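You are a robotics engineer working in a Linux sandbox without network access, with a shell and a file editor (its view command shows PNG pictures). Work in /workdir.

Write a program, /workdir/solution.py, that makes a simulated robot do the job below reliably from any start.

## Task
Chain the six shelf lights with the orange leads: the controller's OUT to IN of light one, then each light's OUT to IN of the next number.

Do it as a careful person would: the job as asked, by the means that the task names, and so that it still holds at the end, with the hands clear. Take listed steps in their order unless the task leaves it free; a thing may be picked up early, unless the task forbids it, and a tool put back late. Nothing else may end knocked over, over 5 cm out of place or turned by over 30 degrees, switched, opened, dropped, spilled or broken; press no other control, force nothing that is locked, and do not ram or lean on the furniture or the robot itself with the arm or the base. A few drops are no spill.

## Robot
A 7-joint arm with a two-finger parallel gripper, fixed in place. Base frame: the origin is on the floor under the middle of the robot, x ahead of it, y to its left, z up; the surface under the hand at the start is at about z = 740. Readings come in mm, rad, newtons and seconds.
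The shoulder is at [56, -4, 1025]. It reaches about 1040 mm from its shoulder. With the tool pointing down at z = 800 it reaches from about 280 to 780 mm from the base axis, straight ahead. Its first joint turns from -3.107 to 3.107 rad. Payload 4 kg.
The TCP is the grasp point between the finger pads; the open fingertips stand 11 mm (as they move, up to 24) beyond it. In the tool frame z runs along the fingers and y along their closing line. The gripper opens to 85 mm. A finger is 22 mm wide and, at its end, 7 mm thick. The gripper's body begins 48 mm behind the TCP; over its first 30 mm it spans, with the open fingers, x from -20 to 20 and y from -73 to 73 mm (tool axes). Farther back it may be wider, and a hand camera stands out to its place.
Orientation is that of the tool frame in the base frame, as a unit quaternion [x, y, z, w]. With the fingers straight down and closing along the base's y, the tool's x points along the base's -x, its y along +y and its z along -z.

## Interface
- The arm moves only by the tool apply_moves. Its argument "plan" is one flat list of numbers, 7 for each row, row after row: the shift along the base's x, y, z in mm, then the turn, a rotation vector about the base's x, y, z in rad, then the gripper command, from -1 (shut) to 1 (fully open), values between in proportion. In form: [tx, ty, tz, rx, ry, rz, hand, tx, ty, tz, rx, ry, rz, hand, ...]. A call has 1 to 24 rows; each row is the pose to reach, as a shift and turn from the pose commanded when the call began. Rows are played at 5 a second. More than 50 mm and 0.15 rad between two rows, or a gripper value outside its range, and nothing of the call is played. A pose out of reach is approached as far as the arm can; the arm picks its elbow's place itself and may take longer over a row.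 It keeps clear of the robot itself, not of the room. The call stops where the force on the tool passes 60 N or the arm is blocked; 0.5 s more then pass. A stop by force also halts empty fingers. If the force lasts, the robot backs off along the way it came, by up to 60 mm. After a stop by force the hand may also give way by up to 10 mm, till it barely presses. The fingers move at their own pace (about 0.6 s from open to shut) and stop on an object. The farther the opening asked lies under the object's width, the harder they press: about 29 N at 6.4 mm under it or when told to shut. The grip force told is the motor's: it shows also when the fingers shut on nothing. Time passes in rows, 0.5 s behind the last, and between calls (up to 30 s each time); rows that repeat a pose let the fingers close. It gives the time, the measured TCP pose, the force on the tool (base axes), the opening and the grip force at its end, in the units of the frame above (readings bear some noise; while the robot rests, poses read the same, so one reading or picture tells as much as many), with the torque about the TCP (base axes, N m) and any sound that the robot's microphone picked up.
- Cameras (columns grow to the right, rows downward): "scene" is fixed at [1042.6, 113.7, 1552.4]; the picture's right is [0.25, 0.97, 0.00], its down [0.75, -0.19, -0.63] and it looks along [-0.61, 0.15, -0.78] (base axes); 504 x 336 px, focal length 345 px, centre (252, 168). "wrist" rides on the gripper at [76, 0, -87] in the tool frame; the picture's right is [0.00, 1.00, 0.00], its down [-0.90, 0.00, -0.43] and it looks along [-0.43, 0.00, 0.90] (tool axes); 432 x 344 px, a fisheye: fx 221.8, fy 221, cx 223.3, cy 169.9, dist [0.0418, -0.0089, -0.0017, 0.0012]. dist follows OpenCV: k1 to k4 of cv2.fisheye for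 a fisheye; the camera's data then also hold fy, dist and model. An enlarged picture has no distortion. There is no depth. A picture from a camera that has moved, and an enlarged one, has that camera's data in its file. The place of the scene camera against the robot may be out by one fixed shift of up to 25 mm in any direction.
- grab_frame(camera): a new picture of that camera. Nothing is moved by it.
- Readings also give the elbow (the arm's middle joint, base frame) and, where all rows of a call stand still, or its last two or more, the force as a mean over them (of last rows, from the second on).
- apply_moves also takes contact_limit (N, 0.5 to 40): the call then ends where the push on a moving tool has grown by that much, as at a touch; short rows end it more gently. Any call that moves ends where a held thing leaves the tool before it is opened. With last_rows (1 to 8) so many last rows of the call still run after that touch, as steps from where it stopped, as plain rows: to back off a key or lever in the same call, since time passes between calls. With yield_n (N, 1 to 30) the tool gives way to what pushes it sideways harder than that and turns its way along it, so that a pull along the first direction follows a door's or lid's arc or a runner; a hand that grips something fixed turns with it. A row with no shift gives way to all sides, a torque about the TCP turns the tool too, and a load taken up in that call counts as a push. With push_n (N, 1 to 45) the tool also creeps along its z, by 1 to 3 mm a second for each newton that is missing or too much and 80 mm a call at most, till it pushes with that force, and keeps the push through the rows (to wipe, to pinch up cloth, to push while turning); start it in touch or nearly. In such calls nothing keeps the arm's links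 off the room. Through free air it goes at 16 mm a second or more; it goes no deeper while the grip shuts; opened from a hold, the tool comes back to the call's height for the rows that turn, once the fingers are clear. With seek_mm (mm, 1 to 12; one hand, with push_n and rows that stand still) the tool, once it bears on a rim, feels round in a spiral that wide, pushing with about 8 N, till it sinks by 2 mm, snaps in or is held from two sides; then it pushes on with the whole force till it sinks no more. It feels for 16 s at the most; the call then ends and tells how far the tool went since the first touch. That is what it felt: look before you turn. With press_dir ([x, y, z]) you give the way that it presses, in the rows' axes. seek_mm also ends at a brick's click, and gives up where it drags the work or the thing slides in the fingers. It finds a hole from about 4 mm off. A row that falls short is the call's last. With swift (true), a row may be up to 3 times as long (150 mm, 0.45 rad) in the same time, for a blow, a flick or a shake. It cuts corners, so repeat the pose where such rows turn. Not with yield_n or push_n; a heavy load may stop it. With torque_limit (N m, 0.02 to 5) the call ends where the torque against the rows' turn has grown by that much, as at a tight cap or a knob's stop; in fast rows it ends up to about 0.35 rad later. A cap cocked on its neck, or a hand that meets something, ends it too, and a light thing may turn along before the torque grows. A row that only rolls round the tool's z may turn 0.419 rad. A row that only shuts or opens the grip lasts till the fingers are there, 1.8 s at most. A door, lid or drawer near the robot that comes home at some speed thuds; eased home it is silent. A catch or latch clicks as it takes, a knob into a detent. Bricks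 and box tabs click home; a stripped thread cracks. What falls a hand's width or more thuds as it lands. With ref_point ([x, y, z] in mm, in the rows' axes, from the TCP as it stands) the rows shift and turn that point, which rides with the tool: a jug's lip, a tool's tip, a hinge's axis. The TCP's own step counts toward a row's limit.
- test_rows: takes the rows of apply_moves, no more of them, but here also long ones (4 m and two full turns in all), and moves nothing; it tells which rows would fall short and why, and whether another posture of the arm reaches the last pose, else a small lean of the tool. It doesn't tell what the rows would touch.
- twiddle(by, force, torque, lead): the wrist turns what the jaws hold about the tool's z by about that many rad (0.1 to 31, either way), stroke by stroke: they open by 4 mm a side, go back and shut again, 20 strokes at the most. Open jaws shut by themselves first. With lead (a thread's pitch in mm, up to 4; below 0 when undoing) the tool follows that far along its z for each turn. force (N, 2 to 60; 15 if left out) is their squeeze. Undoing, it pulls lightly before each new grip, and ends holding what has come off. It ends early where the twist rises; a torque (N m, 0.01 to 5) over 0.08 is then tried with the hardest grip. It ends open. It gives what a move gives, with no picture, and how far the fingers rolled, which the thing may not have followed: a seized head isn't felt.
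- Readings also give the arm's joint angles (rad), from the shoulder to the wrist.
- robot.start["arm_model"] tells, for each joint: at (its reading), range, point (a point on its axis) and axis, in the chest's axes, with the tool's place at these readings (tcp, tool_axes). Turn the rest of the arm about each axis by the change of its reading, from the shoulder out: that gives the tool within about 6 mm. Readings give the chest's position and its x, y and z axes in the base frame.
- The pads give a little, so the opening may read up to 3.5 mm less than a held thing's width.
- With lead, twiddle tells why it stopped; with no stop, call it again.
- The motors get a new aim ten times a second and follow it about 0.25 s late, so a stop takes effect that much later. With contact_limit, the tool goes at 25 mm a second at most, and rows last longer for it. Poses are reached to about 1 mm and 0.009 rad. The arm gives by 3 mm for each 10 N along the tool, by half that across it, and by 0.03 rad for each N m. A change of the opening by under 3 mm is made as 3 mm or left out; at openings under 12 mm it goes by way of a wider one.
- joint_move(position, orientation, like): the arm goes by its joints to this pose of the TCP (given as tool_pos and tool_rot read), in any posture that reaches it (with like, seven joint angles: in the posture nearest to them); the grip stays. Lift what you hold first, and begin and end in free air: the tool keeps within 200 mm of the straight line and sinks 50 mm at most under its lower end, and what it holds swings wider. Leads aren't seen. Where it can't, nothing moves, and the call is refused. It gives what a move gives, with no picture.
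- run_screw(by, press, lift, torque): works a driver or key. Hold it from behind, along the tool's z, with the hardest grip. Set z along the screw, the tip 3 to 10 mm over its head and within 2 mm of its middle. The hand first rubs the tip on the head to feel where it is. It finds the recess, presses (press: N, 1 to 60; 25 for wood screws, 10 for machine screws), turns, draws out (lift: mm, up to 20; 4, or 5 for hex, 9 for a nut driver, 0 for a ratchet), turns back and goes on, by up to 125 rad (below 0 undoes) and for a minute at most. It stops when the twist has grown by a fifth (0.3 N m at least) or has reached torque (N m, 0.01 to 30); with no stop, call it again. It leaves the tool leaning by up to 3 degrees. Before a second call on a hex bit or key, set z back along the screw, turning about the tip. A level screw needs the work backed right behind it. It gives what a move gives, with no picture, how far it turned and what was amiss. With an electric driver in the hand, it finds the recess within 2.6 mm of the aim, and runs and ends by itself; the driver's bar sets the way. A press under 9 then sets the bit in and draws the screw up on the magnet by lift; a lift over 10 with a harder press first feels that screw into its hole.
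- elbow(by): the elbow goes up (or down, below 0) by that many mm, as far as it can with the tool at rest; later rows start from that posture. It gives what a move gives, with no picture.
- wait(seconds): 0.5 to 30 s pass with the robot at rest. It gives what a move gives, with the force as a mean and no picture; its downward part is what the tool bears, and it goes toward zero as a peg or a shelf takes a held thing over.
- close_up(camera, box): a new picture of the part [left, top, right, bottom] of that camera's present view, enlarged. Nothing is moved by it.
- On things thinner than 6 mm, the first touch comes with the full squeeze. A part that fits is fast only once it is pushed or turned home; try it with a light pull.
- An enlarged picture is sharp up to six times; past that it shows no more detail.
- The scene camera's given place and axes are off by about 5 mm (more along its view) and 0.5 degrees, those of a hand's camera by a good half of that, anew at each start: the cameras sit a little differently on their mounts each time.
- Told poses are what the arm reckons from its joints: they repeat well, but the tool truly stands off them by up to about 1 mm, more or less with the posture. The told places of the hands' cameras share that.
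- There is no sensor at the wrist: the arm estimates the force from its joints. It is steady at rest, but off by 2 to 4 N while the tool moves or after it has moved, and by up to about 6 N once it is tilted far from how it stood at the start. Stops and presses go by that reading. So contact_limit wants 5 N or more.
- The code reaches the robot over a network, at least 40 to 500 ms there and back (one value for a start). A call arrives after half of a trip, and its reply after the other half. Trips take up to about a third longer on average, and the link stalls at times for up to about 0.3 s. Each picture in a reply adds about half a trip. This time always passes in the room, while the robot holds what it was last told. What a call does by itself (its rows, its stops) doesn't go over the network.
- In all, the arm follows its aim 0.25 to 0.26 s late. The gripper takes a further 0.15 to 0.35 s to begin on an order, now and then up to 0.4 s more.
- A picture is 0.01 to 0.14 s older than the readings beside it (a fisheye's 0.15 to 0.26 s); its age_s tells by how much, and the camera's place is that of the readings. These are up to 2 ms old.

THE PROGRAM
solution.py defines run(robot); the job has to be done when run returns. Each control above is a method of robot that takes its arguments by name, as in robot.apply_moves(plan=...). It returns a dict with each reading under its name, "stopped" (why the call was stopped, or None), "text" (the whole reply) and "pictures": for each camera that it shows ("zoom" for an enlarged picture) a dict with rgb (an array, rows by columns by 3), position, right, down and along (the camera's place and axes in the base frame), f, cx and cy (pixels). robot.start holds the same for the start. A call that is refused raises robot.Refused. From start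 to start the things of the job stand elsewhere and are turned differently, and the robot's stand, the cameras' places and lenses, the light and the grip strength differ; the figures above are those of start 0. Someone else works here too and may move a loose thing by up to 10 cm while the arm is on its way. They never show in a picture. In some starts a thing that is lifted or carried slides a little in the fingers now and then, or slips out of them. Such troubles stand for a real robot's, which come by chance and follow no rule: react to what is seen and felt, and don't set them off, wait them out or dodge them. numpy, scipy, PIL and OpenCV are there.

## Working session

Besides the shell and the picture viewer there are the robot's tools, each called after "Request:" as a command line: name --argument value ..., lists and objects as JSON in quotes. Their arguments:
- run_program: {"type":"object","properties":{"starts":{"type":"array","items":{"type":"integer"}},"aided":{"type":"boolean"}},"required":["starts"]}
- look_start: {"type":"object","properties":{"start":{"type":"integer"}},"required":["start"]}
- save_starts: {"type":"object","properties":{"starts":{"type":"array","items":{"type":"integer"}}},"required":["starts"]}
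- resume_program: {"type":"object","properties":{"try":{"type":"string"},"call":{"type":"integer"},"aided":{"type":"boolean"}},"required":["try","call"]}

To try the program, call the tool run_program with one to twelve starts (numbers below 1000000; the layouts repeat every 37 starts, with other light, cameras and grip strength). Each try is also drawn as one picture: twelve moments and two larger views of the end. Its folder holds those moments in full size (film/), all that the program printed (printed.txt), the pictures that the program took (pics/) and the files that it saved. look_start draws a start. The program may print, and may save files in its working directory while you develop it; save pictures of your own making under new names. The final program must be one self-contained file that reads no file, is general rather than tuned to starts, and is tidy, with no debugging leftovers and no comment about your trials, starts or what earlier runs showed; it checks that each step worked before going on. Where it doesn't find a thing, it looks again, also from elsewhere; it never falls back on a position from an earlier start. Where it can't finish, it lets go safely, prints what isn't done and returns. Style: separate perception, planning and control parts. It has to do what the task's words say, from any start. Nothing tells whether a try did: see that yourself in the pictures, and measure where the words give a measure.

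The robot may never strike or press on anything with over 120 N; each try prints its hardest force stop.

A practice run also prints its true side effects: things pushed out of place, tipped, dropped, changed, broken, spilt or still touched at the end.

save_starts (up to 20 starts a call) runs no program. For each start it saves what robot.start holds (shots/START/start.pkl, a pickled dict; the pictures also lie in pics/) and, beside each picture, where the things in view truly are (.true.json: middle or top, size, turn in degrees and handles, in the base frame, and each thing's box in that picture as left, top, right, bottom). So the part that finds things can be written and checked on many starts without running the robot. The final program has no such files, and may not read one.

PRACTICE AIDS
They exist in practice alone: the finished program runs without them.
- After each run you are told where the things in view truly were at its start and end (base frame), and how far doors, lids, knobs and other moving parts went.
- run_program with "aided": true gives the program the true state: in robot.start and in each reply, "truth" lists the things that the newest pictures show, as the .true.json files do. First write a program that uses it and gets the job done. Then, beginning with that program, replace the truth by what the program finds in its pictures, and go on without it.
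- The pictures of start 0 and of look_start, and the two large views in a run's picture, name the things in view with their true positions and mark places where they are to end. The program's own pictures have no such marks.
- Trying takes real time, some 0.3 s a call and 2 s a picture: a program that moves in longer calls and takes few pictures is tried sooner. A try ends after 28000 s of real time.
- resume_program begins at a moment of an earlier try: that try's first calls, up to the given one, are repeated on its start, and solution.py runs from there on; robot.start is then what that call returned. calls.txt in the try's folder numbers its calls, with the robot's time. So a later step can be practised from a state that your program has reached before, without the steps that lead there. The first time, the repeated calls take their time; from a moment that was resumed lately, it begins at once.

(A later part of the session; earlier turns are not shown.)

```bash
cd /workdir && cat src/55_plan.py
```

```text
# --------------------------------------------------------------------------
# Planning: grips and ways
# --------------------------------------------------------------------------

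GRIP_GAP, OPEN_GAPS = 2 * BODY_HALF, (28.0, 21.0)
APPROACH, HOVER = 60.0, 12.0
BEND_LENGTH, HANG_BEHIND, HANG_BELOW = 30.0, 75.0, 180.0

# Slants of a grip with their costs: to plug in, the same from the table, and just to move a plug about.
PLUGGING_SLANTS = {slant * DEG: ((abs(slant) - 37) / 25) ** 2 for slant in (15, 22, 30, 35, 42, 50, 58, -30, -42, -52, -60, -68)}
FLAT_SLANTS = [slant for slant in PLUGGING_SLANTS if abs(slant) > 32 * DEG]
MOVING_SLANTS = {slant * DEG: 0.0 for slant in (40, 55, 72, 90, -90, -108, -125, -140)}

COST, FIRST = attrgetter("cost"), itemgetter(0)


def cheapest(options, count):
    """The best of options that begin with their cost."""
    return [option for option in sorted(options, key=FIRST)[:count] if option[0] < np.inf]


class Obstacles:
    """What the hand should keep clear of.  Cords in the air give way, so they cost little."""

    MARGIN, MARGIN_UNDER_TIPS = 3.0, 0.4

    def __init__(self, board, plugs, cords):
        self.board, self.plugs, self.cords = board, plugs, cords
        self.cord = cord = np.concatenate([np.zeros((0, 3)), *cords])
        stiff = np.reshape([plug.point(np.array([-17.0, -8, 0, 8, 15])) for plug in plugs], (-1, 3))
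        seated = nearest_distance(level(stiff), level(board.sockets)) < 5
        self.points = np.vstack([cord, stiff])
        self.radii = np.r_[np.full(len(cord), CORD_RADIUS), np.tile([4.0, 7, 7, 7, 4], len(plugs))]
        self.weights = np.r_[np.where(board.clearance(cord) < 8, 0.3, 0.03), np.where(seated, 3.0, 0.7)]

    def overlap(self, distances, margin):
        return self.weights @ np.clip(self.radii + margin - distances, 0, 20)

    def cost(self, pose, gap, held=None):
        """How much the hand at a pose, with the plug that it holds, is in the way of things."""
        skin = HandShape.skin(gap)
        points = pose.to_base(skin) + np.outer(skin[:, 2] > 0, (self.MARGIN - self.MARGIN_UNDER_TIPS) * UP)
        if np.any(self.board.clearance(points[points[:, 2] < self.board.top + self.MARGIN]) < self.MARGIN):
            return np.inf
        boxes = HandShape.boxes(gap)
        local = pose.to_tool(self.points)
        distances = box_distance(local[:, None] - boxes.mean(axis=1), np.ptp(boxes, axis=1) / 2).min(axis=1)
        if held:
            along = np.clip((local - held.centre) @ held.direction, TAIL_END - 25, PIN_TIP)
            distances = np.minimum(distances, norm(local - held.point(along)) - BODY_HALF)
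        return self.overlap(distances, 2.0)

    def way_cost(self, poses, held):
        """The worst moment of a way, the arm's reach included."""
        dense = densify(poses, 22, 0.3)
        strain = max(map(strain_of, dense))
        return strain if strain == np.inf else strain + max(self.cost(pose, GRIP_GAP, held) for pose in dense)

    def snag_cost(self, poses, held):
        """The risk that the held plug hooks a cord on its way and pinches it against the socket."""
        track = np.array([pose.to_base(held.point(BODY_FRONT)) for pose in densify(poses, 6, 0.3)])
        return 6 * np.clip((22 - nearest_distance(track, self.cord).min()) / 14, 0, 1)

    def clearest_entry(self, way, held, allowed):
        """The cost of a way to a socket, and the way.  Where cords arch over the socket,
        it is changed so that the plug comes down beside them and slips in underneath."""
        end, ways = way[-1], [(self.snag_cost(way[-3:], held), way)]
        for aside in np.vstack([ring(np.zeros(3), radius, 10) for radius in (1, 22, 44)]) if ways[0][0] > 0 else []:
            entry = [end.shifted(aside + 55 * UP), end.shifted(aside + 2 * UP), end]
            if allowed(entry[0]):
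                ways.append((self.snag_cost([way[-3], *entry], held) + norm(aside) / 50, way[:-2] + entry))
        return min(((cost + 0.6 * self.way_cost(way, held), way) for cost, way in cheapest(ways, 5)), key=FIRST)


def strain_of(pose):
    """A cost that grows toward the limits of the arm's reach and of its last joint."""
    margin = reach_margin(pose)
    twist = abs(pose.azimuth - outward(pose.position))
    if margin < 0 or twist > 190 * DEG:
        return np.inf
    return 1.5 * max(0.0, 1 - margin / 25) + 3 * (max(0.0, twist - 140 * DEG) / (40 * DEG)) ** 2


@dataclass
class Grip:
    """A way to take a plug.  `slant` is the angle between the pin and the fingers;
    it is negative where the cord, not the pin, points to the camera side."""
    plug: Plug
    pose: Pose
    gap: float
    slant: float
    cost: float

    @cached_property
    def held(self):
        """The plug in the tool frame, once the fingers have squared it up."""
        return Plug(self.pose.to_tool(self.plug.centre) * [1, 0, 1], turn([0, self.slant, 0]))

    def backed(self, distance):
        return self.pose.shifted(distance * unit(UP - self.pose.axes[:, 2]))


def gripping_pose(plug, roll, slant, depth):
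    """The fingertips reach `depth` past the plug's axis and leave the end of its body free."""
    frame = Plug.along(plug.centre, plug.direction, roll + np.pi).axes
    sine, cosine = abs(np.sin(slant)), abs(np.cos(slant))
    above = FINGERTIP * sine + FINGER_HALF_WIDTH * cosine - depth
    ahead = (BODY_FRONT - 4 - FINGERTIP * cosine - FINGER_HALF_WIDTH * sine) * np.sign(np.cos(slant))
    axes = frame @ turn([0, -abs(slant), 0]) @ turn(UP * np.pi * (slant < 0))
    return Pose.from_axes(plug.centre + frame @ [above, 0, ahead], axes, outward(plug.centre))


def usual_hold(slant):
    """A plug in the tool frame, when it has been taken from the table."""
    plug = Plug.along(np.zeros(3), heading(0))
    return plug.in_tool(gripping_pose(plug, 0, slant, 5))


def grips_of(plug, obstacles, slants=PLUGGING_SLANTS):
    """The best grip of a plug for each slant, cheapest first."""
    steep = plug.direction[2] < -0.85
    rolls = np.arange(-180, 180, 15) if steep else np.arange(-45, 46, 15)
    best = []
    for slant, slant_cost in slants.items():
        options = []
        for roll, depth in itertools.product(rolls * DEG, (12.0, 8.0, 5.0, 3.0)):
            pose = gripping_pose(plug, roll, slant, depth)
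            skew = np.arccos(np.clip(np.abs(pose.axes[:, 1] @ plug.axes[:, :2]).max(), 0, 1))
            cost = strain_of(pose) + (skew / (25 * DEG)) ** 4 + (pose.roll / (25 * DEG)) ** 2 + 12 / depth ** 2 + slant_cost
            if cost < 12 and pose.axes[2, 2] < -0.45:
                options += [Grip(plug, pose, gap, slant, cost + extra) for gap, extra in zip(OPEN_GAPS, (0, 0.7))]
        cheapest = None
        for grip in sorted(options, key=COST):
            if cheapest and cheapest.cost <= grip.cost:
                break
            grip.cost += obstacles.cost(grip.pose, GRIP_GAP) + 0.3 * strain_of(grip.backed(APPROACH / 2))
            if grip.cost < np.inf:
                grip.cost += max(obstacles.cost(grip.backed(distance), grip.gap) for distance in (0, 12, 30, APPROACH))
            if grip.cost < (cheapest.cost if cheapest else np.inf):
                cheapest = grip
        best += [cheapest] if cheapest else []
    return sorted(best, key=COST)


def plugging_pose(held, tip, azimuth):
    """The pose in which the held plug points straight down, with its pin's tip at a place."""
    return Pose.placing(held.point(PIN_TIP), tip, azimuth, -np.arctan2(held.direction[0], held.direction[2]))


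def lean_of(held, azimuth):
    """The bearing toward which the hand leans when the held plug points down."""
    return azimuth + np.pi * (held.direction[0] < 0)


def leans_at(socket, held, obstacles):
    """The azimuths at which a plug can be pushed into a socket, each with its cost."""
    leans = []
    for azimuth in outward(socket) + np.arange(-180, 181, 12) * DEG:
        poses = [plugging_pose(held, socket + UP * height, azimuth) for height in (-PIN_LENGTH, 25)]
        cost = max(map(strain_of, poses))
        if cost < np.inf:
            cost += max(obstacles.cost(pose, OPEN_GAPS[1]) for pose in poses)
        if cost < np.inf:
            leans.append((azimuth, cost))
    return leans


def is_slack(first, second):
    """Whether a cord joins two plugs with length to spare and without a sharp bend."""
    chord = second.point(TAIL_END) - first.point(TAIL_END)
    cosines = np.array([-first.direction @ unit(chord), second.direction @ unit(chord)])
    return norm(chord) + np.sum(1.6 * BEND_LENGTH * (1 - np.sqrt((1 + np.clip(cosines, -1, 1)) / 2))) < CORD_LENGTH - 25


def arch_cost(held, azimuth, picked_at, lying, final):
    """How much the cord is twisted and wound round the hand as a lead's second plug goes in.
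    `lying` and `final` are this plug's bearings from the first one."""
    azimuth, picked_at, final = lean_of(held, azimuth), lean_of(held, picked_at), wrap(final, lying)
    twist = azimuth - picked_at + wrap(picked_at - lying) + 2 * (lying - final)
    return (twist / (190 * DEG)) ** 2 + (wrap(azimuth - final) / (108 * DEG)) ** 4 + abs(lying - final) / (180 * DEG)


def laying_pose(grip, lay, rotation):
    """The pose that puts a gripped plug down as `lay`, turned by about `rotation` from how it lay."""
    azimuth = wrap(bearing(lay.direction) + np.pi * (grip.slant < 0), grip.pose.azimuth + rotation)
    pose = Pose.placing(grip.held.centre, lay.centre, azimuth, np.pi / 2 - grip.slant % np.pi)
    lowest = pose.to_base(HandShape.skin(GRIP_GAP))[:, 2].min()
    return pose.shifted(UP * max(1.5, lay.centre[2] - BODY_HALF + 2.5 - lowest))


def swinging_way(grip, anchor, end, highest):
    """Lift a lead's loose plug as far as its cord allows, turn it there and bring it down to a pose."""
    held = grip.held
    start, goal = grip.plug.centre, held.in_base(end).centre
    first, last = (place + min(0.45, highest / 250, max(0, 1 - 100 / norm(level(place - anchor.centre)))) * (anchor.centre - place)
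                   for place in (start, goal))
    stations = [(first, grip.pose.azimuth, np.clip(grip.pose.tilt, -20 * DEG, 20 * DEG)),
                ((first + last) / 2, (grip.pose.azimuth + end.azimuth) / 2, 0),
                (last, end.azimuth, np.clip(end.tilt, -20 * DEG, 20 * DEG))]
    way = [grip.pose.shifted(25 * UP + 8 * norm(level(grip.plug.direction)) * unit(level(anchor.centre - start)))]
    for place, *angles in stations:
        heights = anchor.centre[2] + np.arange(highest, 25, -10)
        poses = (drawn_in(Pose.placing(held.centre, level(place) + UP * height, *angles), 10) for height in heights)
        way.append(next((pose for pose in poses if is_slack(anchor, held.in_base(pose))), None))
    return None if None in way else way + [end.shifted(15 * UP), end]


def landing_way(held, socket, azimuth, lay):
    """Set the hanging plug of a lead down on its pin, topple it so that it lies as `lay`
    does, and take the held one from there to a socket."""
    touch = lay.point(PIN_TIP) + UP * (HANG_BELOW - BODY_HALF) + HANG_BEHIND * heading(lean_of(held, azimuth))
    onward = level(socket - touch)
    tips = [touch + share * onward + rise * UP for share, rise in ((0, 40), (0, 4), (0.3, -20), (0.6, -55))]
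    return [plugging_pose(held, tip, azimuth) for tip in [*tips, socket + UP * (HOVER + 20), socket + UP * HOVER]]


def detour(start, goal, board):
    """The corners by which a hanging plug gets round the board."""
    corners = list(level(board.corners(35)))
    routes = [[], *([corner] for corner in corners), *map(list, itertools.permutations(corners, 2))]

    def length(route):
        points = np.array([level(start), *route, level(goal)])
        samples = np.linspace(points[:-1], points[1:], 20)
        return norm(np.diff(points, axis=0)).sum() + 20 * max(0, -board.distance_beside(samples).min())

    return min(routes, key=length)


def hanging_way(grip, lead, end, board, table):
    """Lift a lead by one plug till it hangs free over the table, and carry it to where its landing begins."""
    raised, height = [grip.pose.shifted(30 * UP)], end.position[2] + 12
    angles = grip.pose.azimuth, np.clip(grip.pose.tilt, -25 * DEG, 25 * DEG)
    places = plan_grid(grip.plug.centre, heading(0), 300, 300, 20).reshape(-1, 3)
    costs = (norm(places - grip.plug.centre) + nearest_distance(level(places), level(lead.points))
             + 6 * np.maximum(45 - board.distance_beside(places), 0) + 4 * np.maximum(90 - table.margin(places), 0))
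    poses = (Pose(level(place) + UP * height, *angles) for place in places[np.argsort(costs)])
    lifted = next((pose for pose in poses if reach_margin(pose) > 25), end)
    if board.distance_beside(lead.points).min() < 0:
        over = Pose(level(grip.plug.centre + lead.points.mean(axis=0)) / 2 + UP * (height + 90), *angles)
        raised += [over, lifted.at_height(height + 90)]
    places = np.array([level(lifted.position), *detour(lifted.position, end.position, board), level(end.position)])
    shares = np.cumsum(norm(np.diff(places, axis=0)) + 1)
    turning = [Pose(place + UP * height, *lifted.toward(end, (share / shares[-1]) ** 2).angles)
               for place, share in zip(places[1:-1], shares)]
    return raised[:1] + [drawn_in(pose, 12) for pose in densify([*raised, lifted, *turning, end], 130, 0.7)[:-1]]


# --------------------------------------------------------------------------
# Planning: what to do next
# --------------------------------------------------------------------------

@dataclass
class Plan:
    """Take a plug and carry it along `way`; then push it into the socket with the given
    number, or let go of it if there is none.  `lay` is the plug that ends on the table."""
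    kind: str
    grip: Grip
    way: list
    cost: float
    socket: int = None
    lay: Plug = None

    @property
    def course(self):
        return [self.grip.pose, *self.way]

    def likeness(self, other):
        """A cost for trying this plan after another one has been tried."""
        def alike(a, b):
            return norm(a.position - b.position) < 15 and norm(a.angles - b.angles) < 20 * DEG

        same_remedy = self.kind == other.kind and self.kind not in ("open", "close")
        return 3 * alike(self.grip.pose, other.grip.pose) + 1.5 * alike(self.course[-1], other.course[-1]) + 5 * same_remedy


class Planner:
    """Makes plans for the bench as it is known."""

    def __init__(self, bench, table):
        self.bench, self.board, self.table = bench, bench.board, table

    def place_cost(self, points, edge=70.0):
        """A cost for points near the table's edge or near the board."""
        margin, beside = self.table.margin(points), self.board.distance_beside(np.atleast_2d(points))
        return np.where((margin < 22) | (beside < 15), np.inf, 5 * np.maximum(1 - margin / edge, 0) + 5 * np.maximum(1 - beside / 50, 0))

    def likely_grips(self, lay, obstacles):
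        """The grips of a plug that is going to lie about as `lay` does."""
        strayed = [lying_plug(lay.centre, bearing(lay.direction) + error * DEG, self.board.table) for error in (0, -28, 28)]
        for slant in FLAT_SLANTS:
            poses = [gripping_pose(plug, 0, slant, 5) for plug in strayed]
            if strain_of(poses[0]) < np.inf:
                cost = np.mean([min(strain_of(pose) + obstacles.cost(pose, OPEN_GAPS[0]), 12) for pose in poses])
                yield Grip(lay, poses[0], OPEN_GAPS[0], slant, PLUGGING_SLANTS[slant] + cost)

    def lays_round(self, anchor, shapes, obstacles):
        """How the far plug of a lead that stands in the socket `anchor` can lie: the cost of its place,
        the cost of closing the link from there, and the plug.  `shapes` are its distances and bends."""
        first, second = self.board.sockets[[anchor, anchor ^ 1]]
        crowded = Obstacles(self.board, [*obstacles.plugs, seated_plug(first)], obstacles.cords)
        closings = {slant: leans_at(second, usual_hold(slant), crowded) for slant in FLAT_SLANTS}
        for angle, (distance, bend) in itertools.product(np.arange(0, 360, 10) * DEG, shapes):
            lay = lying_plug(first + distance * heading(angle), angle + bend * DEG, self.board.table)
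            cost = self.place_cost(lay.centre)[0]
            if cost < np.inf:
                cord = np.linspace(level(first), level(lay.centre), 20)[4:]
                cost += min(obstacles.overlap(nearest_distance(level(obstacles.points), cord), 10), 4)
                yield cost, min((grip.cost + lean + arch_cost(grip.held, azimuth, grip.pose.azimuth, angle, bearing(second - first))
                                 for grip in self.likely_grips(lay, crowded) for azimuth, lean in closings[grip.slant]), default=np.inf), lay

    def landings(self, lays, held, obstacles):
        """Ways to begin a link: cost, the way, the socket to begin with and the far plug's lay."""
        options = []
        for number, rated in lays.items():
            socket = self.board.sockets[number]
            leans = leans_at(socket, held, obstacles)
            for lay_cost, lay in rated:
                onward = bearing(socket - lay.centre)
                options += cheapest([(lay_cost + cost + (wrap(lean_of(held, azimuth) - onward) / (50 * DEG)) ** 2, number, azimuth, lay)
                                     for azimuth, cost in leans], 3)
        for cost, number, azimuth, lay in cheapest(options, 40):
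            straight = landing_way(held, self.board.sockets[number], azimuth, lay)
            extra, way = obstacles.clearest_entry(straight, held, lambda pose: (pose.position - straight[-1].position) @ lay.direction > -12)
            yield cost + extra, way, number, lay

    def opening(self, link, leads):
        """Plans that bring the first plug of one of the given leads into a socket of a link."""
        bench, board = self.bench, self.board
        if not leads:
            return
        fixed = bench.obstacles(leads[0].plugs[0], bench.arches.values())
        lays = {}
        for number in (2 * link, 2 * link + 1):
            rated = [(cost + min(closing, 7) + 0.1 * min(closing, 20) + (215 - norm(lay.centre - board.sockets[number])) / 25, lay)
                     for cost, closing, lay in self.lays_round(number, [(210, 0), (185, 0), (160, 0)], fixed)]
            lays[number] = cheapest(rated, 30)
        by_slant, options = {}, []
        for lead in leads:
            others = points_of([other for other in bench.loose if not other.has(lead.plugs[0])])
            nearness = nearest_distance(lead.cord, others)
            tangle = 2 * np.any(nearness < 8) + 3 * np.any(nearness[:len(nearness) // 3] < 8)
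            for grip in grips_of(lead.plugs[0], bench.obstacles(lead.plugs[0]))[:3]:
                if grip.slant not in by_slant:
                    by_slant[grip.slant] = list(self.landings(lays, grip.held, fixed))
                options += cheapest([(grip.cost + tangle + cost + 5 * max(0, 1 - nearest_distance(lay.centre, others) / 60)
                                      + norm(lay.centre - grip.plug.centre) / 150 + abs(way[0].azimuth - grip.pose.azimuth) / (200 * DEG),
                                      grip, lead, way, number, lay) for cost, way, number, lay in by_slant[grip.slant]], 3)
        for cost, grip, lead, landing, number, lay in cheapest(options, 30):
            way = hanging_way(grip, lead, landing[0], board, self.table)
            yield Plan("open", grip, way + landing, cost + 0.5 * max(map(strain_of, densify(way + landing[:1], 50, 0.3))), number, lay)

    def closing(self, anchor):
        """Plans that bring the far plug of the lead in the socket `anchor` into the link's other socket."""
        seated, plug = self.bench.lead_from(anchor).plugs
        socket, obstacles = self.board.sockets[anchor ^ 1], self.bench.obstacles(plug)
        lying, final = bearing(plug.centre - seated.centre), bearing(socket - seated.centre)
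        options = [(grip.cost + cost + arch_cost(grip.held, azimuth, grip.pose.azimuth, lying, final), grip, azimuth)
                   for grip in grips_of(plug, obstacles) for azimuth, cost in leans_at(socket, grip.held, obstacles)]
        for cost, grip, azimuth in cheapest(options, 24):
            way = swinging_way(grip, seated, plugging_pose(grip.held, socket + UP * HOVER, azimuth), 150)
            if way:
                extra, way = obstacles.clearest_entry(way, grip.held, lambda pose: is_slack(seated, grip.held.in_base(pose)))
                yield Plan("close", grip, way, cost + extra, anchor ^ 1)

    def pressing(self, number):
        """Plans that take a new grip of a plug that stands in a socket, to push it home."""
        plug = self.bench.standing[number]
        return (Plan("press", grip, [], grip.cost, number) for grip in grips_of(plug, self.bench.obstacles(plug)))

    def relaying(self, anchor):
        """Plans that lay the far plug of the lead in the socket `anchor` so that it is easier to take.
        The cord springs back, so the plug is turned farther than it is to lie."""
        seated, plug = self.bench.lead_from(anchor).plugs
        obstacles = self.bench.obstacles(plug)
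        grips, lying = grips_of(plug, obstacles, MOVING_SLANTS), bearing(plug.centre - seated.centre)
        lasting = 0.45 * norm(level(plug.direction)) * np.clip(wrap(bearing(plug.direction) - lying), -1, 1)
        shapes = [(distance, lasting / DEG + side * bend) for distance, bend in ((200, 5), (190, 18), (165, 38), (135, 55)) for side in (-1, 1)]
        options = []
        for cost, closing, lay in self.lays_round(anchor, shapes, obstacles) if grips else []:
            side = wrap(bearing(lay.centre - seated.centre), lying)
            bend = (wrap(bearing(lay.direction) - side) - lasting) / 0.55
            overbent = lying_plug(lay.centre, side + bend, self.board.table)
            for grip in grips:
                end = laying_pose(grip, overbent, side + bend - wrap(lean_of(grip.held, grip.pose.azimuth), lying))
                options.append((cost + closing + (bend / (70 * DEG)) ** 2 + abs(side - lying) + grip.cost + strain_of(end), grip, end, lay))
        for (cost, grip, end, lay), highest in itertools.product(cheapest(options, 20), (40, 150)):
            way = swinging_way(grip, seated, end, highest)
            if way:
                yield Plan("relay", grip, way, cost + 0.6 * obstacles.way_cost(way, grip.held) + highest / 200, lay=lay)

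    def fetching(self, leads):
        """Plans that lay one of the given leads out straight, where its first plug is easy to take."""
        board = self.board
        places = plan_grid(level(board.middle) + UP * (board.table + BODY_HALF), board.axes[:, 0], 480, 420, 30).reshape(-1, 3)
        places = places[self.place_cost(places, 45) < 2]
        for lead in leads:
            plug = lead.plugs[0]
            obstacles = self.bench.obstacles(plug, [other for other in self.bench.leads if not other.has(plug)])
            grips, lines, options = grips_of(plug, self.bench.obstacles(plug), MOVING_SLANTS), [], []
            for angle in bearing(board.axes[:, 0]) + np.arange(0, 360, 22.5) * DEG if grips else []:
                stretches = [places - back * heading(angle) for back in np.arange(-20, CORD_LENGTH + 60, 30)]
                costs = np.max([self.place_cost(points, 50) + np.maximum(4 - nearest_distance(level(points), level(obstacles.points)) / 10, 0)
                                for points in stretches], axis=0) + norm(places - plug.centre) / 300
                lines += cheapest(zip(costs, places, itertools.repeat(angle)), 4)
            for cost, place, angle in lines:
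                lay = lying_plug(place, angle, board.table)
                cost += min(map(COST, self.likely_grips(lay, obstacles)), default=np.inf)
                for grip in grips:
                    end = laying_pose(grip, lay, outward(place) - grip.pose.azimuth)
                    options.append((cost + grip.cost + strain_of(end) + abs(end.azimuth - grip.pose.azimuth) / 3, grip, end, lay))
            for cost, grip, end, lay in cheapest(options, 10):
                landing = [drawn_in(end.shifted(rise * UP - back * lay.direction), 12)
                           for back, rise in ((270, 310), (250, 240), (150, 170), (40, 70), (10, 20))] + [end]
                way = hanging_way(grip, lead, landing[0], board, self.table) + landing
                yield Plan("fetch", grip, way, cost + 0.6 * obstacles.way_cost(way, grip.held), lay=lay)
```

```bash
cd /workdir && cat src/60_arm.py dev/hooks.py
```

```text
# --------------------------------------------------------------------------
# Control: arm and camera
# --------------------------------------------------------------------------

class Arm:
    """Moves the tool along lists of poses; keeps the newest readings and counts the sounds heard."""

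    MAX_ROWS = 24

    def __init__(self, robot):
        self.robot = robot
        self.opening, self.heard = FULL_GAP, Counter()
        start = robot.start
        self.note(start, outward(np.array(start["tool_pos"])) + start["joint angles"][6])

    def call(self, control, **arguments):
        try:
            return getattr(self.robot, control)(**arguments)
        except self.robot.Refused as refusal:
            raise StepFailed(f"the robot refused {control}") from refusal

    def note(self, reply, azimuth_near):
        axes = Rotation.from_quat(reply["tool_rot"]).as_matrix()
        self.pose = Pose.from_axes(reply["tool_pos"], axes, azimuth_near)
        self.gap = reply["finger_gap"]
        self.heard.update(re.findall(r"\w+", " ".join(re.findall(r"^heard.*", reply["text"], re.MULTILINE))))
        return reply

    def rows(self, poses):
        rows, last = [], np.zeros(3)
        for pose in poses:
            short = Rotation.from_matrix(pose.axes @ self.pose.axes.T).as_rotvec()
            last = min(short, short - 2 * np.pi * unit(short), key=lambda w: norm(w - last))
            rows.append([*(pose.position - self.pose.position), *last, 2 * self.opening / FULL_GAP - 1])
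        return np.round(rows, 4)

    def play(self, poses, **options):
        reply = self.call("apply_moves", plan=self.rows(poses).ravel().tolist(), **options)
        return self.note(reply, (self.pose.azimuth + poses[-1].azimuth) / 2)

    def follow(self, poses, step=35.0, settle=0, **options):
        """Go through the poses; tell whether the last one was reached."""
        todo = densify([self.pose, *poses], step, 0.115) + [poses[-1]] * settle
        while todo:
            turns = norm(self.rows(todo[:self.MAX_ROWS])[:, 3:6])
            count = int(np.argmax(turns > 1.8)) or len(turns)
            reply = self.play(todo[:count], **options)
            if reply["stopped"] or not self.is_at(todo[count - 1]):
                return False
            todo = todo[count:]
        return True

    def is_at(self, pose):
        angle = Rotation.from_matrix(pose.axes @ self.pose.axes.T).magnitude()
        return norm(pose.position - self.pose.position) < 8 and angle < 0.03

    def can_follow(self, poses):
        dense = densify([self.pose, *poses], 250, 0.4)
        while len(dense) > self.MAX_ROWS:
            states = np.array([np.r_[pose.position, 200 * pose.angles] for pose in [self.pose, *dense]])
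            steps = norm(np.diff(states, axis=0))
            del dense[np.argmin(1.1 * (steps[1:] + steps[:-1]) - norm(states[2:] - states[:-2]))]
        try:
            return "would fall short" not in self.robot.test_rows(plan=self.rows(dense).ravel().tolist())["text"]
        except self.robot.Refused:
            return False

    def set_opening(self, opening):
        if opening != self.opening:
            self.opening = opening
            self.play([self.pose] * 2)

    def press_down(self, force):
        """Push straight down till the force is met, and ease off."""
        rows = [self.pose.shifted(-UP * 1.7 * (i + 1)) for i in range(self.MAX_ROWS)]
        if not self.play(rows, contact_limit=force)["stopped"]:
            self.play([self.pose.shifted(self.pose.position - rows[-1].position)] * 2)

    def reposture(self, pose):
        """Go to a pose in free air by the joints, ending with the elbow up."""
        base = outward(pose.position)
        posture = [base, 0.6, 0.0, 1.4, 0.0, 1.1, float(np.clip(pose.azimuth - base, -3, 3))]
        try:
            reply = self.robot.joint_move(position=pose.position.tolist(), like=posture,
                                          orientation=Rotation.from_matrix(pose.axes).as_quat().tolist())
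        except self.robot.Refused:
            return False
        self.note(reply, pose.azimuth)
        return self.is_at(pose)

    def travel(self, pose, settle=0):
        """Move the empty hand between poses that are high above the work."""
        if self.can_follow([pose]) and self.follow([pose], settle=settle):
            return True
        return self.reposture(pose) and self.follow([pose], settle=settle)


class HandCamera:
    """Takes enlarged pictures of chosen places with the camera on the hand."""

    FREE_VIEW = np.array([[-1.0, -0.88], [1.0, 0.15]])

    def __init__(self, arm):
        self.arm = arm
        self.lens = arm.call("grab_frame", camera="wrist")["pictures"]["wrist"]
        self.mount, self.white = np.zeros(6), np.ones(3)
        told = View(self.lens)
        self.place, self.axes = arm.pose.to_tool(told.position), arm.pose.axes.T @ told.axes

    def slopes(self, points):
        local = (self.arm.pose.to_tool(points) - self.place) @ self.axes - self.mount[:3]
        return local[..., :2] / np.maximum(local[..., 2:], 1.0)

    def square(self, middle, half):
        corners = fisheye_pixels(self.lens, middle + half * np.array([[-1, -1], [1, -1], [-1, 1], [1, 1]]))
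        xs, ys = np.sort(np.clip(corners, 0, self.lens["rgb"].shape[1::-1]), axis=0).T
        box = [int(xs[1]), int(ys[1]), int(np.ceil(xs[2])), int(np.ceil(ys[2]))]
        return self.arm.call("close_up", camera="wrist", box=box)["pictures"]["zoom"]

    def detail(self, point, radius):
        """A view of what lies within a radius of a point, fingers and all."""
        depth = (self.arm.pose.to_tool(point) - self.place) @ self.axes[:, 2]
        return View(self.square(self.slopes(point), radius / depth), self.mount, self.white, (self.arm.pose, self.arm.gap))

    def cover(self, points):
        """A view of the given points, as far as the open fingers leave them free."""
        slopes = self.slopes(points)
        low, high = np.clip([slopes.min(axis=0), slopes.max(axis=0)], *self.FREE_VIEW)
        width, height = np.maximum(high - low, 0.2)
        count = 2 if width > max(0.9, 1.2 * height) else 1
        half = max(width / count + 0.04, height) / 2
        middle = (low + high) / 2
        shifts = (np.arange(count) - (count - 1) / 2) * width / count
        picture = stitch([self.square(middle + [shift, 0], half) for shift in shifts])
        last_row = int(picture["cy"] + picture["f"] * self.FREE_VIEW[1, 1])
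        return View({**picture, "rgb": picture["rgb"][:max(last_row, 8)]}, self.mount, self.white)

    def tour(self, poses, points):
        """Views of the given points from each of the poses that can be reached."""
        self.arm.opening = FULL_GAP
        return [self.cover(points) for pose in poses if self.arm.travel(pose, settle=2)]


class SceneCamera:
    """Takes enlarged pictures of chosen places with the fixed camera."""

    def __init__(self, arm):
        self.arm = arm
        self.mount, self.white = np.zeros(6), np.ones(3)
        self.whole = self.overview()

    def overview(self):
        return View(self.arm.call("grab_frame", camera="scene")["pictures"]["scene"], self.mount, self.white)

    def cover(self, points):
        pixels = View(self.whole.picture, self.mount).project(points)[0]
        size = np.array(self.whole.rgb.shape[1::-1])
        low = np.clip(np.floor(pixels.min(axis=0)), 0, size - 24)
        high = np.clip(np.ceil(pixels.max(axis=0)), low + 24, size)
        picture = self.arm.call("close_up", camera="scene", box=[int(v) for v in (*low, *high)])["pictures"]["zoom"]
        return View(picture, self.mount, self.white, (self.arm.pose, self.arm.gap))




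# ---------------- dev hooks ----------------
import pickle as _pk, time as _tm, traceback as _tb
np.set_printoptions(precision=1,suppress=True,linewidth=220)
_D={'n':0,'truth':[],'t':0,'log':[],'job':None,'sum':[]}
_STD=('mean force','stops so far','time','tool_pos','tool_rot','ft_force','moment','finger_gap','finger_force','joint angles','elbow','chest position','chest axes',"joints allow a turn about the tool's z of")
def _log(*a):
    s=' '.join(str(round(float(x),2)) if isinstance(x,(float,np.floating)) else str(x) for x in a); _D['log'].append(f"[{_D['t']:.0f}] {s}")
    open('log.txt','a').write(_D['log'][-1]+'\n')
class _Proxy:
    def __init__(s,r): s._r=r; s.start=r.start; s.Refused=r.Refused
    def __getattr__(s,name):
        f=getattr(s._r,name)
        def g(**k):
            try: r=f(**k)
            except s.Refused as e: _log('  refused',name,str(e)[:150]); raise
            _D['t']=r.get('time',_D['t']) or _D['t']
            for p in r.get('pictures',{}).values(): p['truth']=r.get('truth') or []; _D['truth']=p['truth']
            if name in('apply_moves','joint_move'):
                ex=[l for l in r['text'].split('\n') if l.split(':')[0] not in _STD and l]
                if ex or r['stopped'] or name=='joint_move' or 'push_n' in k: _log('  ',name,{a:b for a,b in k.items() if a in('push_n','seek_mm','contact_limit')},r['tool_pos'],'F',r['ft_force'],'gap',r['finger_gap'],str(ex or r['stopped']).replace('; the commanded pose is now the measured one','').split(': the force on the tool changed')[0][:200])
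            if name=='test_rows' and 'would fall short' in r['text']: _log('   test:',r['text'][:200].replace('\n',' '))
            return r
        return g
def _pv(v): return dict(picture=v.picture,hand=v.hand and (v.hand[0].position,v.hand[0].angles,v.hand[1]))
def _pp(p): return p and (p.centre,p.axes,p.misfit)
def _bench(b): return dict(standing=[_pp(p) for p in b.standing],leads=[([_pp(p) for p in l.plugs],l.cord,l.doubt) for l in b.leads],strays=[_pp(p) for p in b.strays])
def _save(kind,**k):
    j=_D['job'].lookout; b=j.board; _D['n']+=1
    _pk.dump(dict(k,board=(b.lenses,b.axes[:,0],{k+1:b.sockets[2*k+1] for k in b.links},{k:b.sockets[2*k] for k in b.links}),cam=(j.camera.mount,j.camera.white),scn=(j.scene.mount,j.scene.white),table=j.table and (j.table.corner,j.table.depth.astype(np.float32))),open(f"{_D['n']:03d}_{kind}.pkl",'wb')); return _D['n']
def _uv(p): b=_D['job'].board; return np.rint((p-b.sockets[3])@b.axes+[0,0,TOP_HEIGHT]).astype(int)
def _ang(a): return round((a-bearing(_D['job'].board.axes[:,1]))/DEG)
def _tp(p,T):
    T=[t for t in T if t['name']=='orange plug']
    if not T: return None
    t=min(T,key=lambda t:norm(np.array(t['centre'])-p.centre))
    return t if norm(np.array(t['centre'])-p.centre)<20 else None
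def _cmp(p,T):
    t=_tp(p,T)
    return f"err {p.centre-t['centre']} tilt {np.arccos(abs(p.direction[2]))/DEG:.0f}/{t.get('tilt')}" if t else '-'
def _wrap(cls,name,before=None,after=None):
    f=getattr(cls,name)
    def g(s,*a,**k):
        c=before(s,*a,**k) if before else None
        r=f(s,*a,**k)
        if after: after(s,r,c,*a,**k)
        return r
    setattr(cls,name,g)
def _upd(s,r,c,sg):
    n=_save('look',views=[_pv(v) for v in sg.views],before=c,after=_bench(s))
    nm=lambda p: s.socket_of(p) if s.socket_of(p) is not None else tuple(_uv(p.centre).tolist())
    _log('look',n,len(sg.views),''.join('x' if p else '.' for p in s.standing),' '.join(f"{nm(l.plugs[0])}-{nm(l.plugs[1])}:{l.doubt:.0f}" for l in s.leads).replace(', ',','),'strays',[nm(p) for p in s.strays])
_wrap(Bench,'update',lambda s,sg:_bench(s),_upd)
def _rdy(s,plan):
    _D['kinds']=_D.get('kinds','')+plan.kind[0]
    g=plan.grip; _log('plan',plan.kind,plan.cost,'grip',_uv(g.plug.centre),'pitch',round(-np.arcsin(g.plug.direction[2])/DEG),'c',g.cost,'slant',round(g.slant/DEG),'az',_ang(g.pose.azimuth),'roll',round(g.pose.roll/DEG),'->',plan.socket,'az',_ang(plan.course[-1].azimuth),'aside',plan.way and round(norm(level(plan.way[-2].position-plan.way[-1].position))),'spot',plan.lay and (_uv(plan.lay.centre)[:2].tolist(),_ang(bearing(plan.lay.direction))))
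_wrap(Hand,'get_ready',_rdy)
_det=HandCamera.detail
def _detail(s,*a): v=_det(s,*a); _D['detail']=v; return v
HandCamera.detail=_detail
_aim=Hand.aimed
def _aimed(s,g):
    try: r=_aim(s,g)
    finally: n=_save('aim',view=_pv(_D['detail']),plug=_pp(g.plug))
    _log(' aim',n,r.plug.centre-g.plug.centre,_cmp(r.plug,_D['truth'])); return r
Hand.aimed=_aimed
def _meas(s,held,sock):
    p=held.in_base(s.arm.pose); a=s.camera.detail(p.centre,36)
    n=_save('held',wrist=_pv(a),held=_pp(held)); t=_tp(p,a.picture['truth'])
    _log(' held',n,held.centre,round(np.arcsin(held.direction[0])/DEG),'true',t and (s.arm.pose.to_tool(np.array(t['centre'])),t.get('tilt')),'gap',s.arm.gap)
_wrap(Hand,'push_home',_meas)
_wrap(Bench,'move_with_board',lambda s,a,b:(_log('BOARD MOVED',b.position-a.position,b.azimuth/DEG),_D['sum'].append('board')))
_init=Job.__init__
def _ji(s,*r): _D['job']=s; _init(s,*r)
Job.__init__=_ji
_sf=StepFailed.__init__
def _sfi(s,*a): _sf(s,*a); _log('FAIL',*a,_D['job'] and (_D['job'].arm.pose.position,_D['job'].arm.gap)); _D['sum'].append(f"{_D['t']:.0f}:{a[0][4:24]}")
StepFailed.__init__=_sfi
_run=run
_print=print
def print(*a): _print(*a) if 'trying again' not in str(a[0]) else 0
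def run(robot):
    t0=_tm.time()
    try: _run(_Proxy(robot))
    except Exception: open('trace.txt','w').write(_tb.format_exc()); print(_tb.format_exc()[-60:])
    j=_D['job']
    print('real',round(_tm.time()-t0),'sim',_D['t'],j and j.open_links,_D.get('kinds'),j and {k:v for k,v in j.arm.heard.items() if k!='heard'},_D['sum'][:8])
    if j: j.lookout.step_aside(); cv2.imwrite('end.png',j.lookout.scene.cover(ring(j.board.middle,300)).picture['rgb'][...,::-1])
```

```bash
cd /workdir && cat src/70_job.py
```

```text
# --------------------------------------------------------------------------
# Control: handling a plug
# --------------------------------------------------------------------------

class Hand:
    """Takes plugs, carries them and pushes them home."""

    FREE_HEIGHT = 235.0
    FIRM_PUSH, HARD_PUSH = 24.0, 38.0

    def __init__(self, arm, camera, board):
        self.arm, self.camera, self.board = arm, camera, board

    def above(self, pose):
        height = max(pose.position[2], self.board.table + self.FREE_HEIGHT)
        return drawn_in(Pose(level(pose.position) + UP * height, pose.azimuth, np.clip(pose.tilt, -25 * DEG, 25 * DEG)))

    @property
    def holds_plug(self):
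        return self.arm.opening == 0 and GRIP_GAP - 2.5 < self.arm.gap < GRIP_GAP * np.sqrt(2)

    def get_ready(self, plan):
        """Go to above the plug, in a posture from which the whole plan can be followed."""
        arm, hover = self.arm, drawn_in(plan.grip.backed(APPROACH), 5)
        course = [hover, *plan.course, plan.course[-1].shifted(-UP * (HOVER + PIN_LENGTH))]
        arm.opening = FULL_GAP / 2
        if arm.travel(self.above(hover)) and arm.can_follow(course):
            return True
        return arm.reposture(self.above(hover)) and arm.can_follow(course)

    def aimed(self, grip):
        """The grip, corrected by a look at the plug from close by."""
        sighting = Sighting([self.camera.detail(grip.plug.centre, 45)], self.board)
        seen = sighting.refined([grip.plug], hold=(0.1, 0.1, 10, 1000, 1000, 30))[0]
        shift = seen.centre - grip.plug.centre
        if norm(shift) > 6 or seen.misfit > 1.2 or seen.direction @ grip.plug.direction < np.cos(14 * DEG):
            raise StepFailed("the plug is not where it was seen")
        return replace(grip, plug=Plug(seen.centre, grip.plug.axes), pose=grip.pose.shifted(shift))

    def take(self, grip):
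        """Close the fingers on a plug; give its place in the tool frame."""
        arm = self.arm
        if not arm.follow([drawn_in(grip.backed(APPROACH), 5)], step=25, settle=3):
            raise StepFailed("the way to the plug is blocked")
        grip = self.aimed(grip)
        arm.set_opening(grip.gap)
        arm.follow([grip.backed(25)], step=15)
        arm.follow([grip.pose], step=5, settle=1, contact_limit=8)
        if norm(arm.pose.position - grip.pose.position) > 5:
            raise StepFailed("the fingers do not get round the plug")
        held = replace(grip, pose=arm.pose).held
        arm.set_opening(0)
        if not self.holds_plug:
            raise StepFailed("the fingers did not close on the plug's body")
        return held

    def carry(self, way):
        arrived = self.arm.follow(way, step=14, settle=3)
        if not self.holds_plug:
            raise StepFailed("the plug slipped out of the fingers")
        if not arrived:
            raise StepFailed("the plug's way is blocked")

    def push_home(self, held, socket):
        """Push the held plug into a socket till it snaps, feeling for the hole if need be."""
        arm, snaps = self.arm, self.arm.heard["snap"]
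        start = plugging_pose(held, socket + 2 * UP, arm.pose.azimuth)

        def entered():
            offset = held.in_base(arm.pose).point(PIN_TIP) - socket
            return offset[2] < -3 and norm(level(offset)) < 10

        if not entered():
            arm.follow([start], step=5, settle=1, contact_limit=8)
        arm.press_down(self.FIRM_PUSH)
        if arm.heard["snap"] == snaps and not entered():
            arm.follow([start], step=5, settle=1)
            arm.play([arm.pose] * 3, push_n=18, seek_mm=8, press_dir=[0, 0, -1])
        if arm.heard["snap"] == snaps:
            if not entered() or not self.holds_plug:
                raise StepFailed("the plug does not find its socket")
            arm.press_down(self.HARD_PUSH)
        return arm.heard["snap"] > snaps

    def put_back(self, plan):
        """Take a plug that is still held back along its way, to where it was picked up."""
        arm = self.arm
        course = densify([plan.grip.pose, *plan.course], 30, 0.3)
        passed = np.argmin([norm(pose.position - arm.pose.position) + 100 * norm(pose.angles - arm.pose.angles) for pose in course])
        if arm.opening == 0 and arm.gap > 1.5 and norm(arm.pose.position - plan.grip.pose.position) > 12:
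            if arm.follow(course[passed:0:-1] + [plan.grip.pose.shifted(20 * UP)], step=14) and self.board.distance_beside(plan.grip.plug.centre) > 0:
                arm.follow([plan.grip.pose.shifted(4 * UP)], step=5, contact_limit=8)

    def let_go(self):
        """Open the fingers and draw them out from among the cords."""
        arm = self.arm
        if arm.opening == 0:
            room = self.board.distance_beside(arm.pose.to_base(UP * FINGERTIP)) - 20
            arm.set_opening(np.clip(2 * room, OPEN_GAPS[1], 52))
        if arm.pose.position[2] < self.board.table + self.FREE_HEIGHT - 10:
            back = drawn_in(arm.pose.shifted(45 * unit(UP - 2 * arm.pose.axes[:, 2])), 0)
            arm.follow([back], step=12)
            arm.follow([self.above(back.shifted(-50 * back.axes[:, 2]))], step=20)


# --------------------------------------------------------------------------
# Control: looking about
# --------------------------------------------------------------------------

class Lookout:
    """Moves the cameras so as to find the board and to keep track of the leads."""

    def __init__(self, arm):
        self.arm = arm
        self.camera, self.scene = HandCamera(arm), SceneCamera(arm)
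        self.board = self.bench = self.table = None
        self.phases = itertools.count(0.0, 2.4)
        self.table_views, self.lying = [], np.zeros((0, 3))

    def wide_views(self):
        """Views in which to look for the board: the scene camera's, then the hand camera's as well, from all round."""
        for angle in np.array([0, 40, -40, 20, -20]) * DEG:
            place = rough_board_place(self.scene.overview())
            if place is not None:
                yield self.scene.cover(ring(place, 380))
            target = level(SHOULDER) + 520 * heading(angle) + UP * SURFACE_GUESS
            yield from self.camera.tour(viewpoints(target, SURFACE_GUESS + 480, 1, 0), ring(target, 500))

    def find_board(self):
        """Find the board and tell its sockets apart; tell whether that has worked."""
        for view in self.wide_views():
            place = rough_board_place(view)
            if place is not None:
                try:
                    self.study_board(np.mean(find_lenses(view, place) or [place], axis=0))
                    return True
                except StepFailed as failure:
                    print(f"Looking for the lights: {failure}; looking again.")
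        return False

    def study_board(self, middle):
        poses = viewpoints(middle, middle[2] + 315, 6, 24 * DEG, next(self.phases), 100 * DEG)
        pictures = [view.picture for view in self.camera.tour(poses, ring(middle, 215))]
        mount, holes = calibrate(pictures, middle)
        views = [View(picture, mount) for picture in pictures]
        self.board = read_board(views, holes)
        self.bench, self.camera.mount, self.camera.white = Bench(self.board), mount, white_of(views, self.board)

    def follow_board(self, views):
        """Find the board anew if the views show that it has moved."""
        board = self.board
        misses = board.misses(*board_marks(views, board.middle))
        if len(misses) >= 2 and np.median(misses) > 1:
            poses = viewpoints(board.middle, board.top + 360, 5, 20 * DEG, next(self.phases))
            views = self.camera.tour(poses, ring(board.middle, 215 + min(5 * np.median(misses), 90)))
            self.bench.move_with_board(*board.move_onto(*board_marks(views, board.middle)))

    def step_aside(self):
        """Take the arm out of the scene camera's view of the work."""
        out = outward(self.board.middle)
        side = out + 35 * DEG * np.sign(wrap(out - outward(self.scene.whole.position)))
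        self.arm.travel(Pose(level(SHOULDER) + 340 * heading(side) + UP * (self.board.table + 330), side))

    def look(self, points, count=4):
        """Look at some points from several sides, and learn what lies there."""
        middle = (points.min(axis=0) + points.max(axis=0)) / 2
        height = self.board.table + np.clip(2.0 * norm(points - middle).max() + 60, 340, 440)
        around = (points[:, None] + ring(np.zeros(3), 45, 6)).reshape(-1, 3)
        views = self.camera.tour(viewpoints(middle, height, count, 22 * DEG, next(self.phases)), around)
        if len(views) >= 2:
            self.follow_board(views)
            self.bench.update(Sighting(views, self.board))
        return views

    def look_at_sockets(self, numbers, radius=60.0):
        sockets = self.board.sockets[numbers]
        self.look(np.vstack([sockets, *(ring(socket + 50 * UP, radius, 6) for socket in sockets)]))

    def look_round(self, place, radius):
        self.look(np.vstack([ring(level(place) + UP * self.board.table, radius), level(place) + UP * (self.board.top + 70)]), 5)

    def look_at_board(self):
        for half in np.array_split(np.argsort(self.board.local(self.board.sockets)[:, 0]), 2):
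            self.look_at_sockets(half, 30)

    def survey(self):
        """Look closely wherever the scene camera shows orange that is no part of a known lead."""
        board, bench = self.board, self.bench
        self.step_aside()
        picture = self.scene.cover(board.corners(0) + UP * TOP_HEIGHT).picture
        if self.table is None:
            self.scene.mount = fit_scene_mount(picture, board)
            self.scene.white = white_of([View(picture, self.scene.mount)], board)
        scene = View(picture, self.scene.mount)
        spots = np.concatenate([orange_spots(self.scene.cover(ring(corner, 260)), board) for corner in board.corners(10)])
        visits = np.zeros(len(spots))
        for _ in range(8):
            known = scene.on_level(scene.project(points_of(bench.leads))[0], board.table + BODY_HALF)
            open_spots = (nearest_distance(spots, known) > 25) & (visits < 2)
            if len(bench.leads) >= len(board.links) or open_spots.sum() < 10:
                break
            patch = biggest_patch(spots[open_spots])
            near = nearest_distance(spots, patch) < 20
            again = int(visits[near].min())
            self.table_views += self.look(np.vstack([patch, ring(patch.mean(axis=0), 170 * again)]), 3 + again)
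            visits += near
        self.map_table()

    def search(self):
        """Look at the board and all round it with the hand camera, till a loose lead is found."""
        corners = self.board.corners(70)
        for place in [self.board.middle, *(corners + np.roll(corners, 1, axis=0)) / 2, *corners]:
            if not self.bench.loose:
                self.look_round(place, 200)
        self.map_table()

    def map_table(self):
        points = points_of(self.bench.loose)
        self.lying = np.vstack([self.lying, points[np.abs(points[:, 2] - self.board.table - 4) < 6]])
        self.table = Table(self.table_views[:16], self.board, self.lying)


# --------------------------------------------------------------------------
# Control: the job
# --------------------------------------------------------------------------

class Job:
    """Joins the links of the chain one after the other, going by what the cameras show."""

    MOST_STEPS = 30

    def __init__(self, arm, lookout):
        self.arm, self.lookout, self.board, self.bench = arm, lookout, lookout.board, lookout.bench
        self.hand = Hand(arm, lookout.camera, self.board)
        self.snapped = set()
        self.tried, self.vain_looks = [], 0
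        self.surveyed = False

    @property
    def open_links(self):
        return [link for link in self.board.links if link not in self.bench.arches or {2 * link, 2 * link + 1} - self.snapped]

    def choose(self, *choices):
        """The best plan.  Each choice is a surcharge and its plans, which are made only if they may win."""
        best = []
        for surcharge, plans in sorted(choices, key=FIRST):
            if not best or best[0][0] > surcharge + 2:
                best = cheapest(best + [(surcharge + plan.cost + sum(map(plan.likeness, self.tried)), plan) for plan in plans], 1)
        return best[0][1] if best else None

    def move_plug(self, plan):
        hand, number = self.hand, plan.socket
        try:
            held = hand.take(plan.grip)
            self.snapped.discard(self.bench.socket_of(plan.grip.plug))
            if plan.way:
                self.bench.forget(plan.grip.plug)
                hand.carry(plan.way)
            if number is not None and hand.push_home(held, self.board.sockets[number]):
                self.snapped.add(number)
                self.bench.standing[number] = Plug(seated_plug(self.board.sockets[number]).centre, held.in_base(self.arm.pose).axes)
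        except StepFailed:
            hand.put_back(plan)
            place = plan.grip.held.in_base(self.arm.pose).centre
            hand.let_go()
            self.surveyed = False
            self.lookout.look_round(place, 150)
            raise
        hand.let_go()

    def carry_out(self, plan):
        """Move a plug as planned and look at the result."""
        bench, plug = self.bench, plan.grip.plug
        self.tried.append(plan)
        if not self.hand.get_ready(plan):
            raise StepFailed("the arm cannot follow the plan")
        pops_due = self.arm.heard["pop"] + (bench.socket_of(plug) in self.snapped)
        ends = {bench.socket_of(end) for lead in bench.leads if lead.has(plug) for end in lead.plugs}
        anchor = plan.socket if plan.socket is not None else min(ends - {None, bench.socket_of(plug)}, default=None)
        self.move_plug(plan)
        if plan.lay is None:
            self.lookout.look_at_sockets([anchor, anchor ^ 1])
        elif anchor is None:
            self.lookout.look(plan.lay.point(np.array([0, -CORD_LENGTH - 50])))
        else:
            socket = self.board.sockets[anchor]
            self.lookout.look(np.vstack([socket, socket + 85 * UP, ring(plan.lay.centre, 45), ring((socket + plan.lay.centre) / 2, 60)]))
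        if self.arm.heard["pop"] > pops_due:
            self.check_seats()

    def check_seats(self):
        """Look at all sockets; a plug that is gone or stands proud of the others no longer counts as snapped in."""
        self.lookout.look_at_board()
        heights = {number: plug.centre[2] for number, plug in enumerate(self.bench.standing) if plug}
        self.snapped &= {number for number, height in heights.items() if height < np.median(list(heights.values())) + 3}

    def begin_link(self, link, planner):
        """A plan for a link whose sockets are both empty; or a look, where more has to be known."""
        bench = self.bench
        if not self.surveyed and len(bench.leads) < len(self.board.links):
            self.surveyed = True
            self.lookout.survey()
            return None
        leads = [way for lead in bench.loose for way in (lead, lead.reversed())]
        strays = list(map(Lead.stub, bench.strays))
        plan = self.choose((0, planner.opening(link, leads)), (12, planner.fetching(leads)),
                           (12, planner.opening(link, strays)), (24, planner.fetching(strays)))
        if plan is None:
            bench.leads = [lead for lead in bench.leads if lead not in bench.loose]
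            self.lookout.survey()
            self.lookout.search()
        return plan

    def trace_link(self, planner, filled):
        """Find out where the cord from a link's filled sockets goes.  Two plugs whose cords are hidden
        belong together if no other plug is within reach; a single one is taken out again."""
        bench, sockets = self.bench, self.board.sockets[filled]
        if self.vain_looks < 3:
            self.vain_looks += 1
            self.lookout.look_round(sockets.mean(axis=0), (270 - 50 * self.vain_looks) / len(filled))
        elif len(filled) == 2 and nearest_distance(sockets, body_points(bench.strays)).min() > CORD_LENGTH:
            bench.leads.append(Lead(tuple(bench.standing[number] for number in filled), np.linspace(*sockets, 20) + 90 * UP))
        else:
            return self.choose((0, planner.fetching([Lead.stub(bench.standing[filled[0]])])))
        return None

    def finish_link(self, link, planner, anchor):
        """A plan for a link whose lead stands in the socket `anchor`."""
        bench, lead = self.bench, self.bench.lead_from(anchor)
        if bench.standing[anchor ^ 1]:
            return self.choose((0, planner.fetching([lead])))
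        plan = self.choose((0, planner.closing(anchor)), (6, planner.relaying(anchor)), (24, planner.opening(link, [lead])))
        if plan is None:
            bench.forget(lead.plugs[1])
        return plan

    def reseat(self, planner, number):
        """A plan for a plug that stands in its socket but has not snapped in: push it home or,
        if that fails or a cord is pinched under it, take it out and lay it on the table."""
        bench, lead = self.bench, self.bench.lead_from(number)
        pinched = nearest_distance(self.board.sockets[number], bench.obstacles(lead.plugs[0]).cord) < 10
        removal = planner.relaying(number ^ 1) if number // 2 in bench.arches else planner.fetching([lead])
        plan = self.choose((20 * pinched, planner.pressing(number)), (8, removal))
        if plan is None:
            self.lookout.look_at_sockets([number])
        return plan

    def next_plan(self, link):
        bench, planner = self.bench, Planner(self.bench, self.lookout.table)
        self.snapped &= {number for number, plug in enumerate(bench.standing) if plug}
        filled = [number for number in (2 * link, 2 * link + 1) if bench.standing[number]]
        traced = sorted(filter(bench.lead_from, filled), key=lambda number: number in self.snapped)
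        if not filled:
            return self.begin_link(link, planner)
        if not traced:
            return self.trace_link(planner, filled)
        if traced[0] not in self.snapped:
            return self.reseat(planner, traced[0])
        return self.finish_link(link, planner, traced[0])

    def advance(self, link):
        """Do the next thing toward joining a link: a look, or one move of a plug."""
        plan = self.next_plan(link)
        if plan and plan.grip.plug.blur > Bench.SHARP and self.vain_looks < 5:
            self.vain_looks += 1
            leads = [lead for lead in self.bench.leads if lead.has(plan.grip.plug)]
            self.lookout.look(np.vstack([points_of(leads), ring(plan.grip.plug.centre, 30)]))
        elif plan:
            self.vain_looks = 0
            self.carry_out(plan)

    def work(self):
        steps = Counter()
        while self.open_links and steps[self.open_links[0]] < self.MOST_STEPS:
            link = self.open_links[0]
            steps[link] += 1
            try:
                self.advance(link)
                if link not in self.open_links:
                    self.tried, self.surveyed = [], False
                if not self.open_links:
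                    self.check_seats()
            except StepFailed as failure:
                print(f"Lead to light {link + 1}: {failure}; trying again.")


def run(robot):
    arm = Arm(robot)
    lookout = Lookout(arm)
    if not lookout.find_board():
        print("Not done: the lights were not found, so no lead is plugged in.")
        return
    job = Job(arm, lookout)
    try:
        job.work()
    finally:
        job.hand.let_go()
    for link in job.open_links:
        print(f"Not done: the lead from {f'light {link}' if link else 'the controller'} to light {link + 1}.")
```

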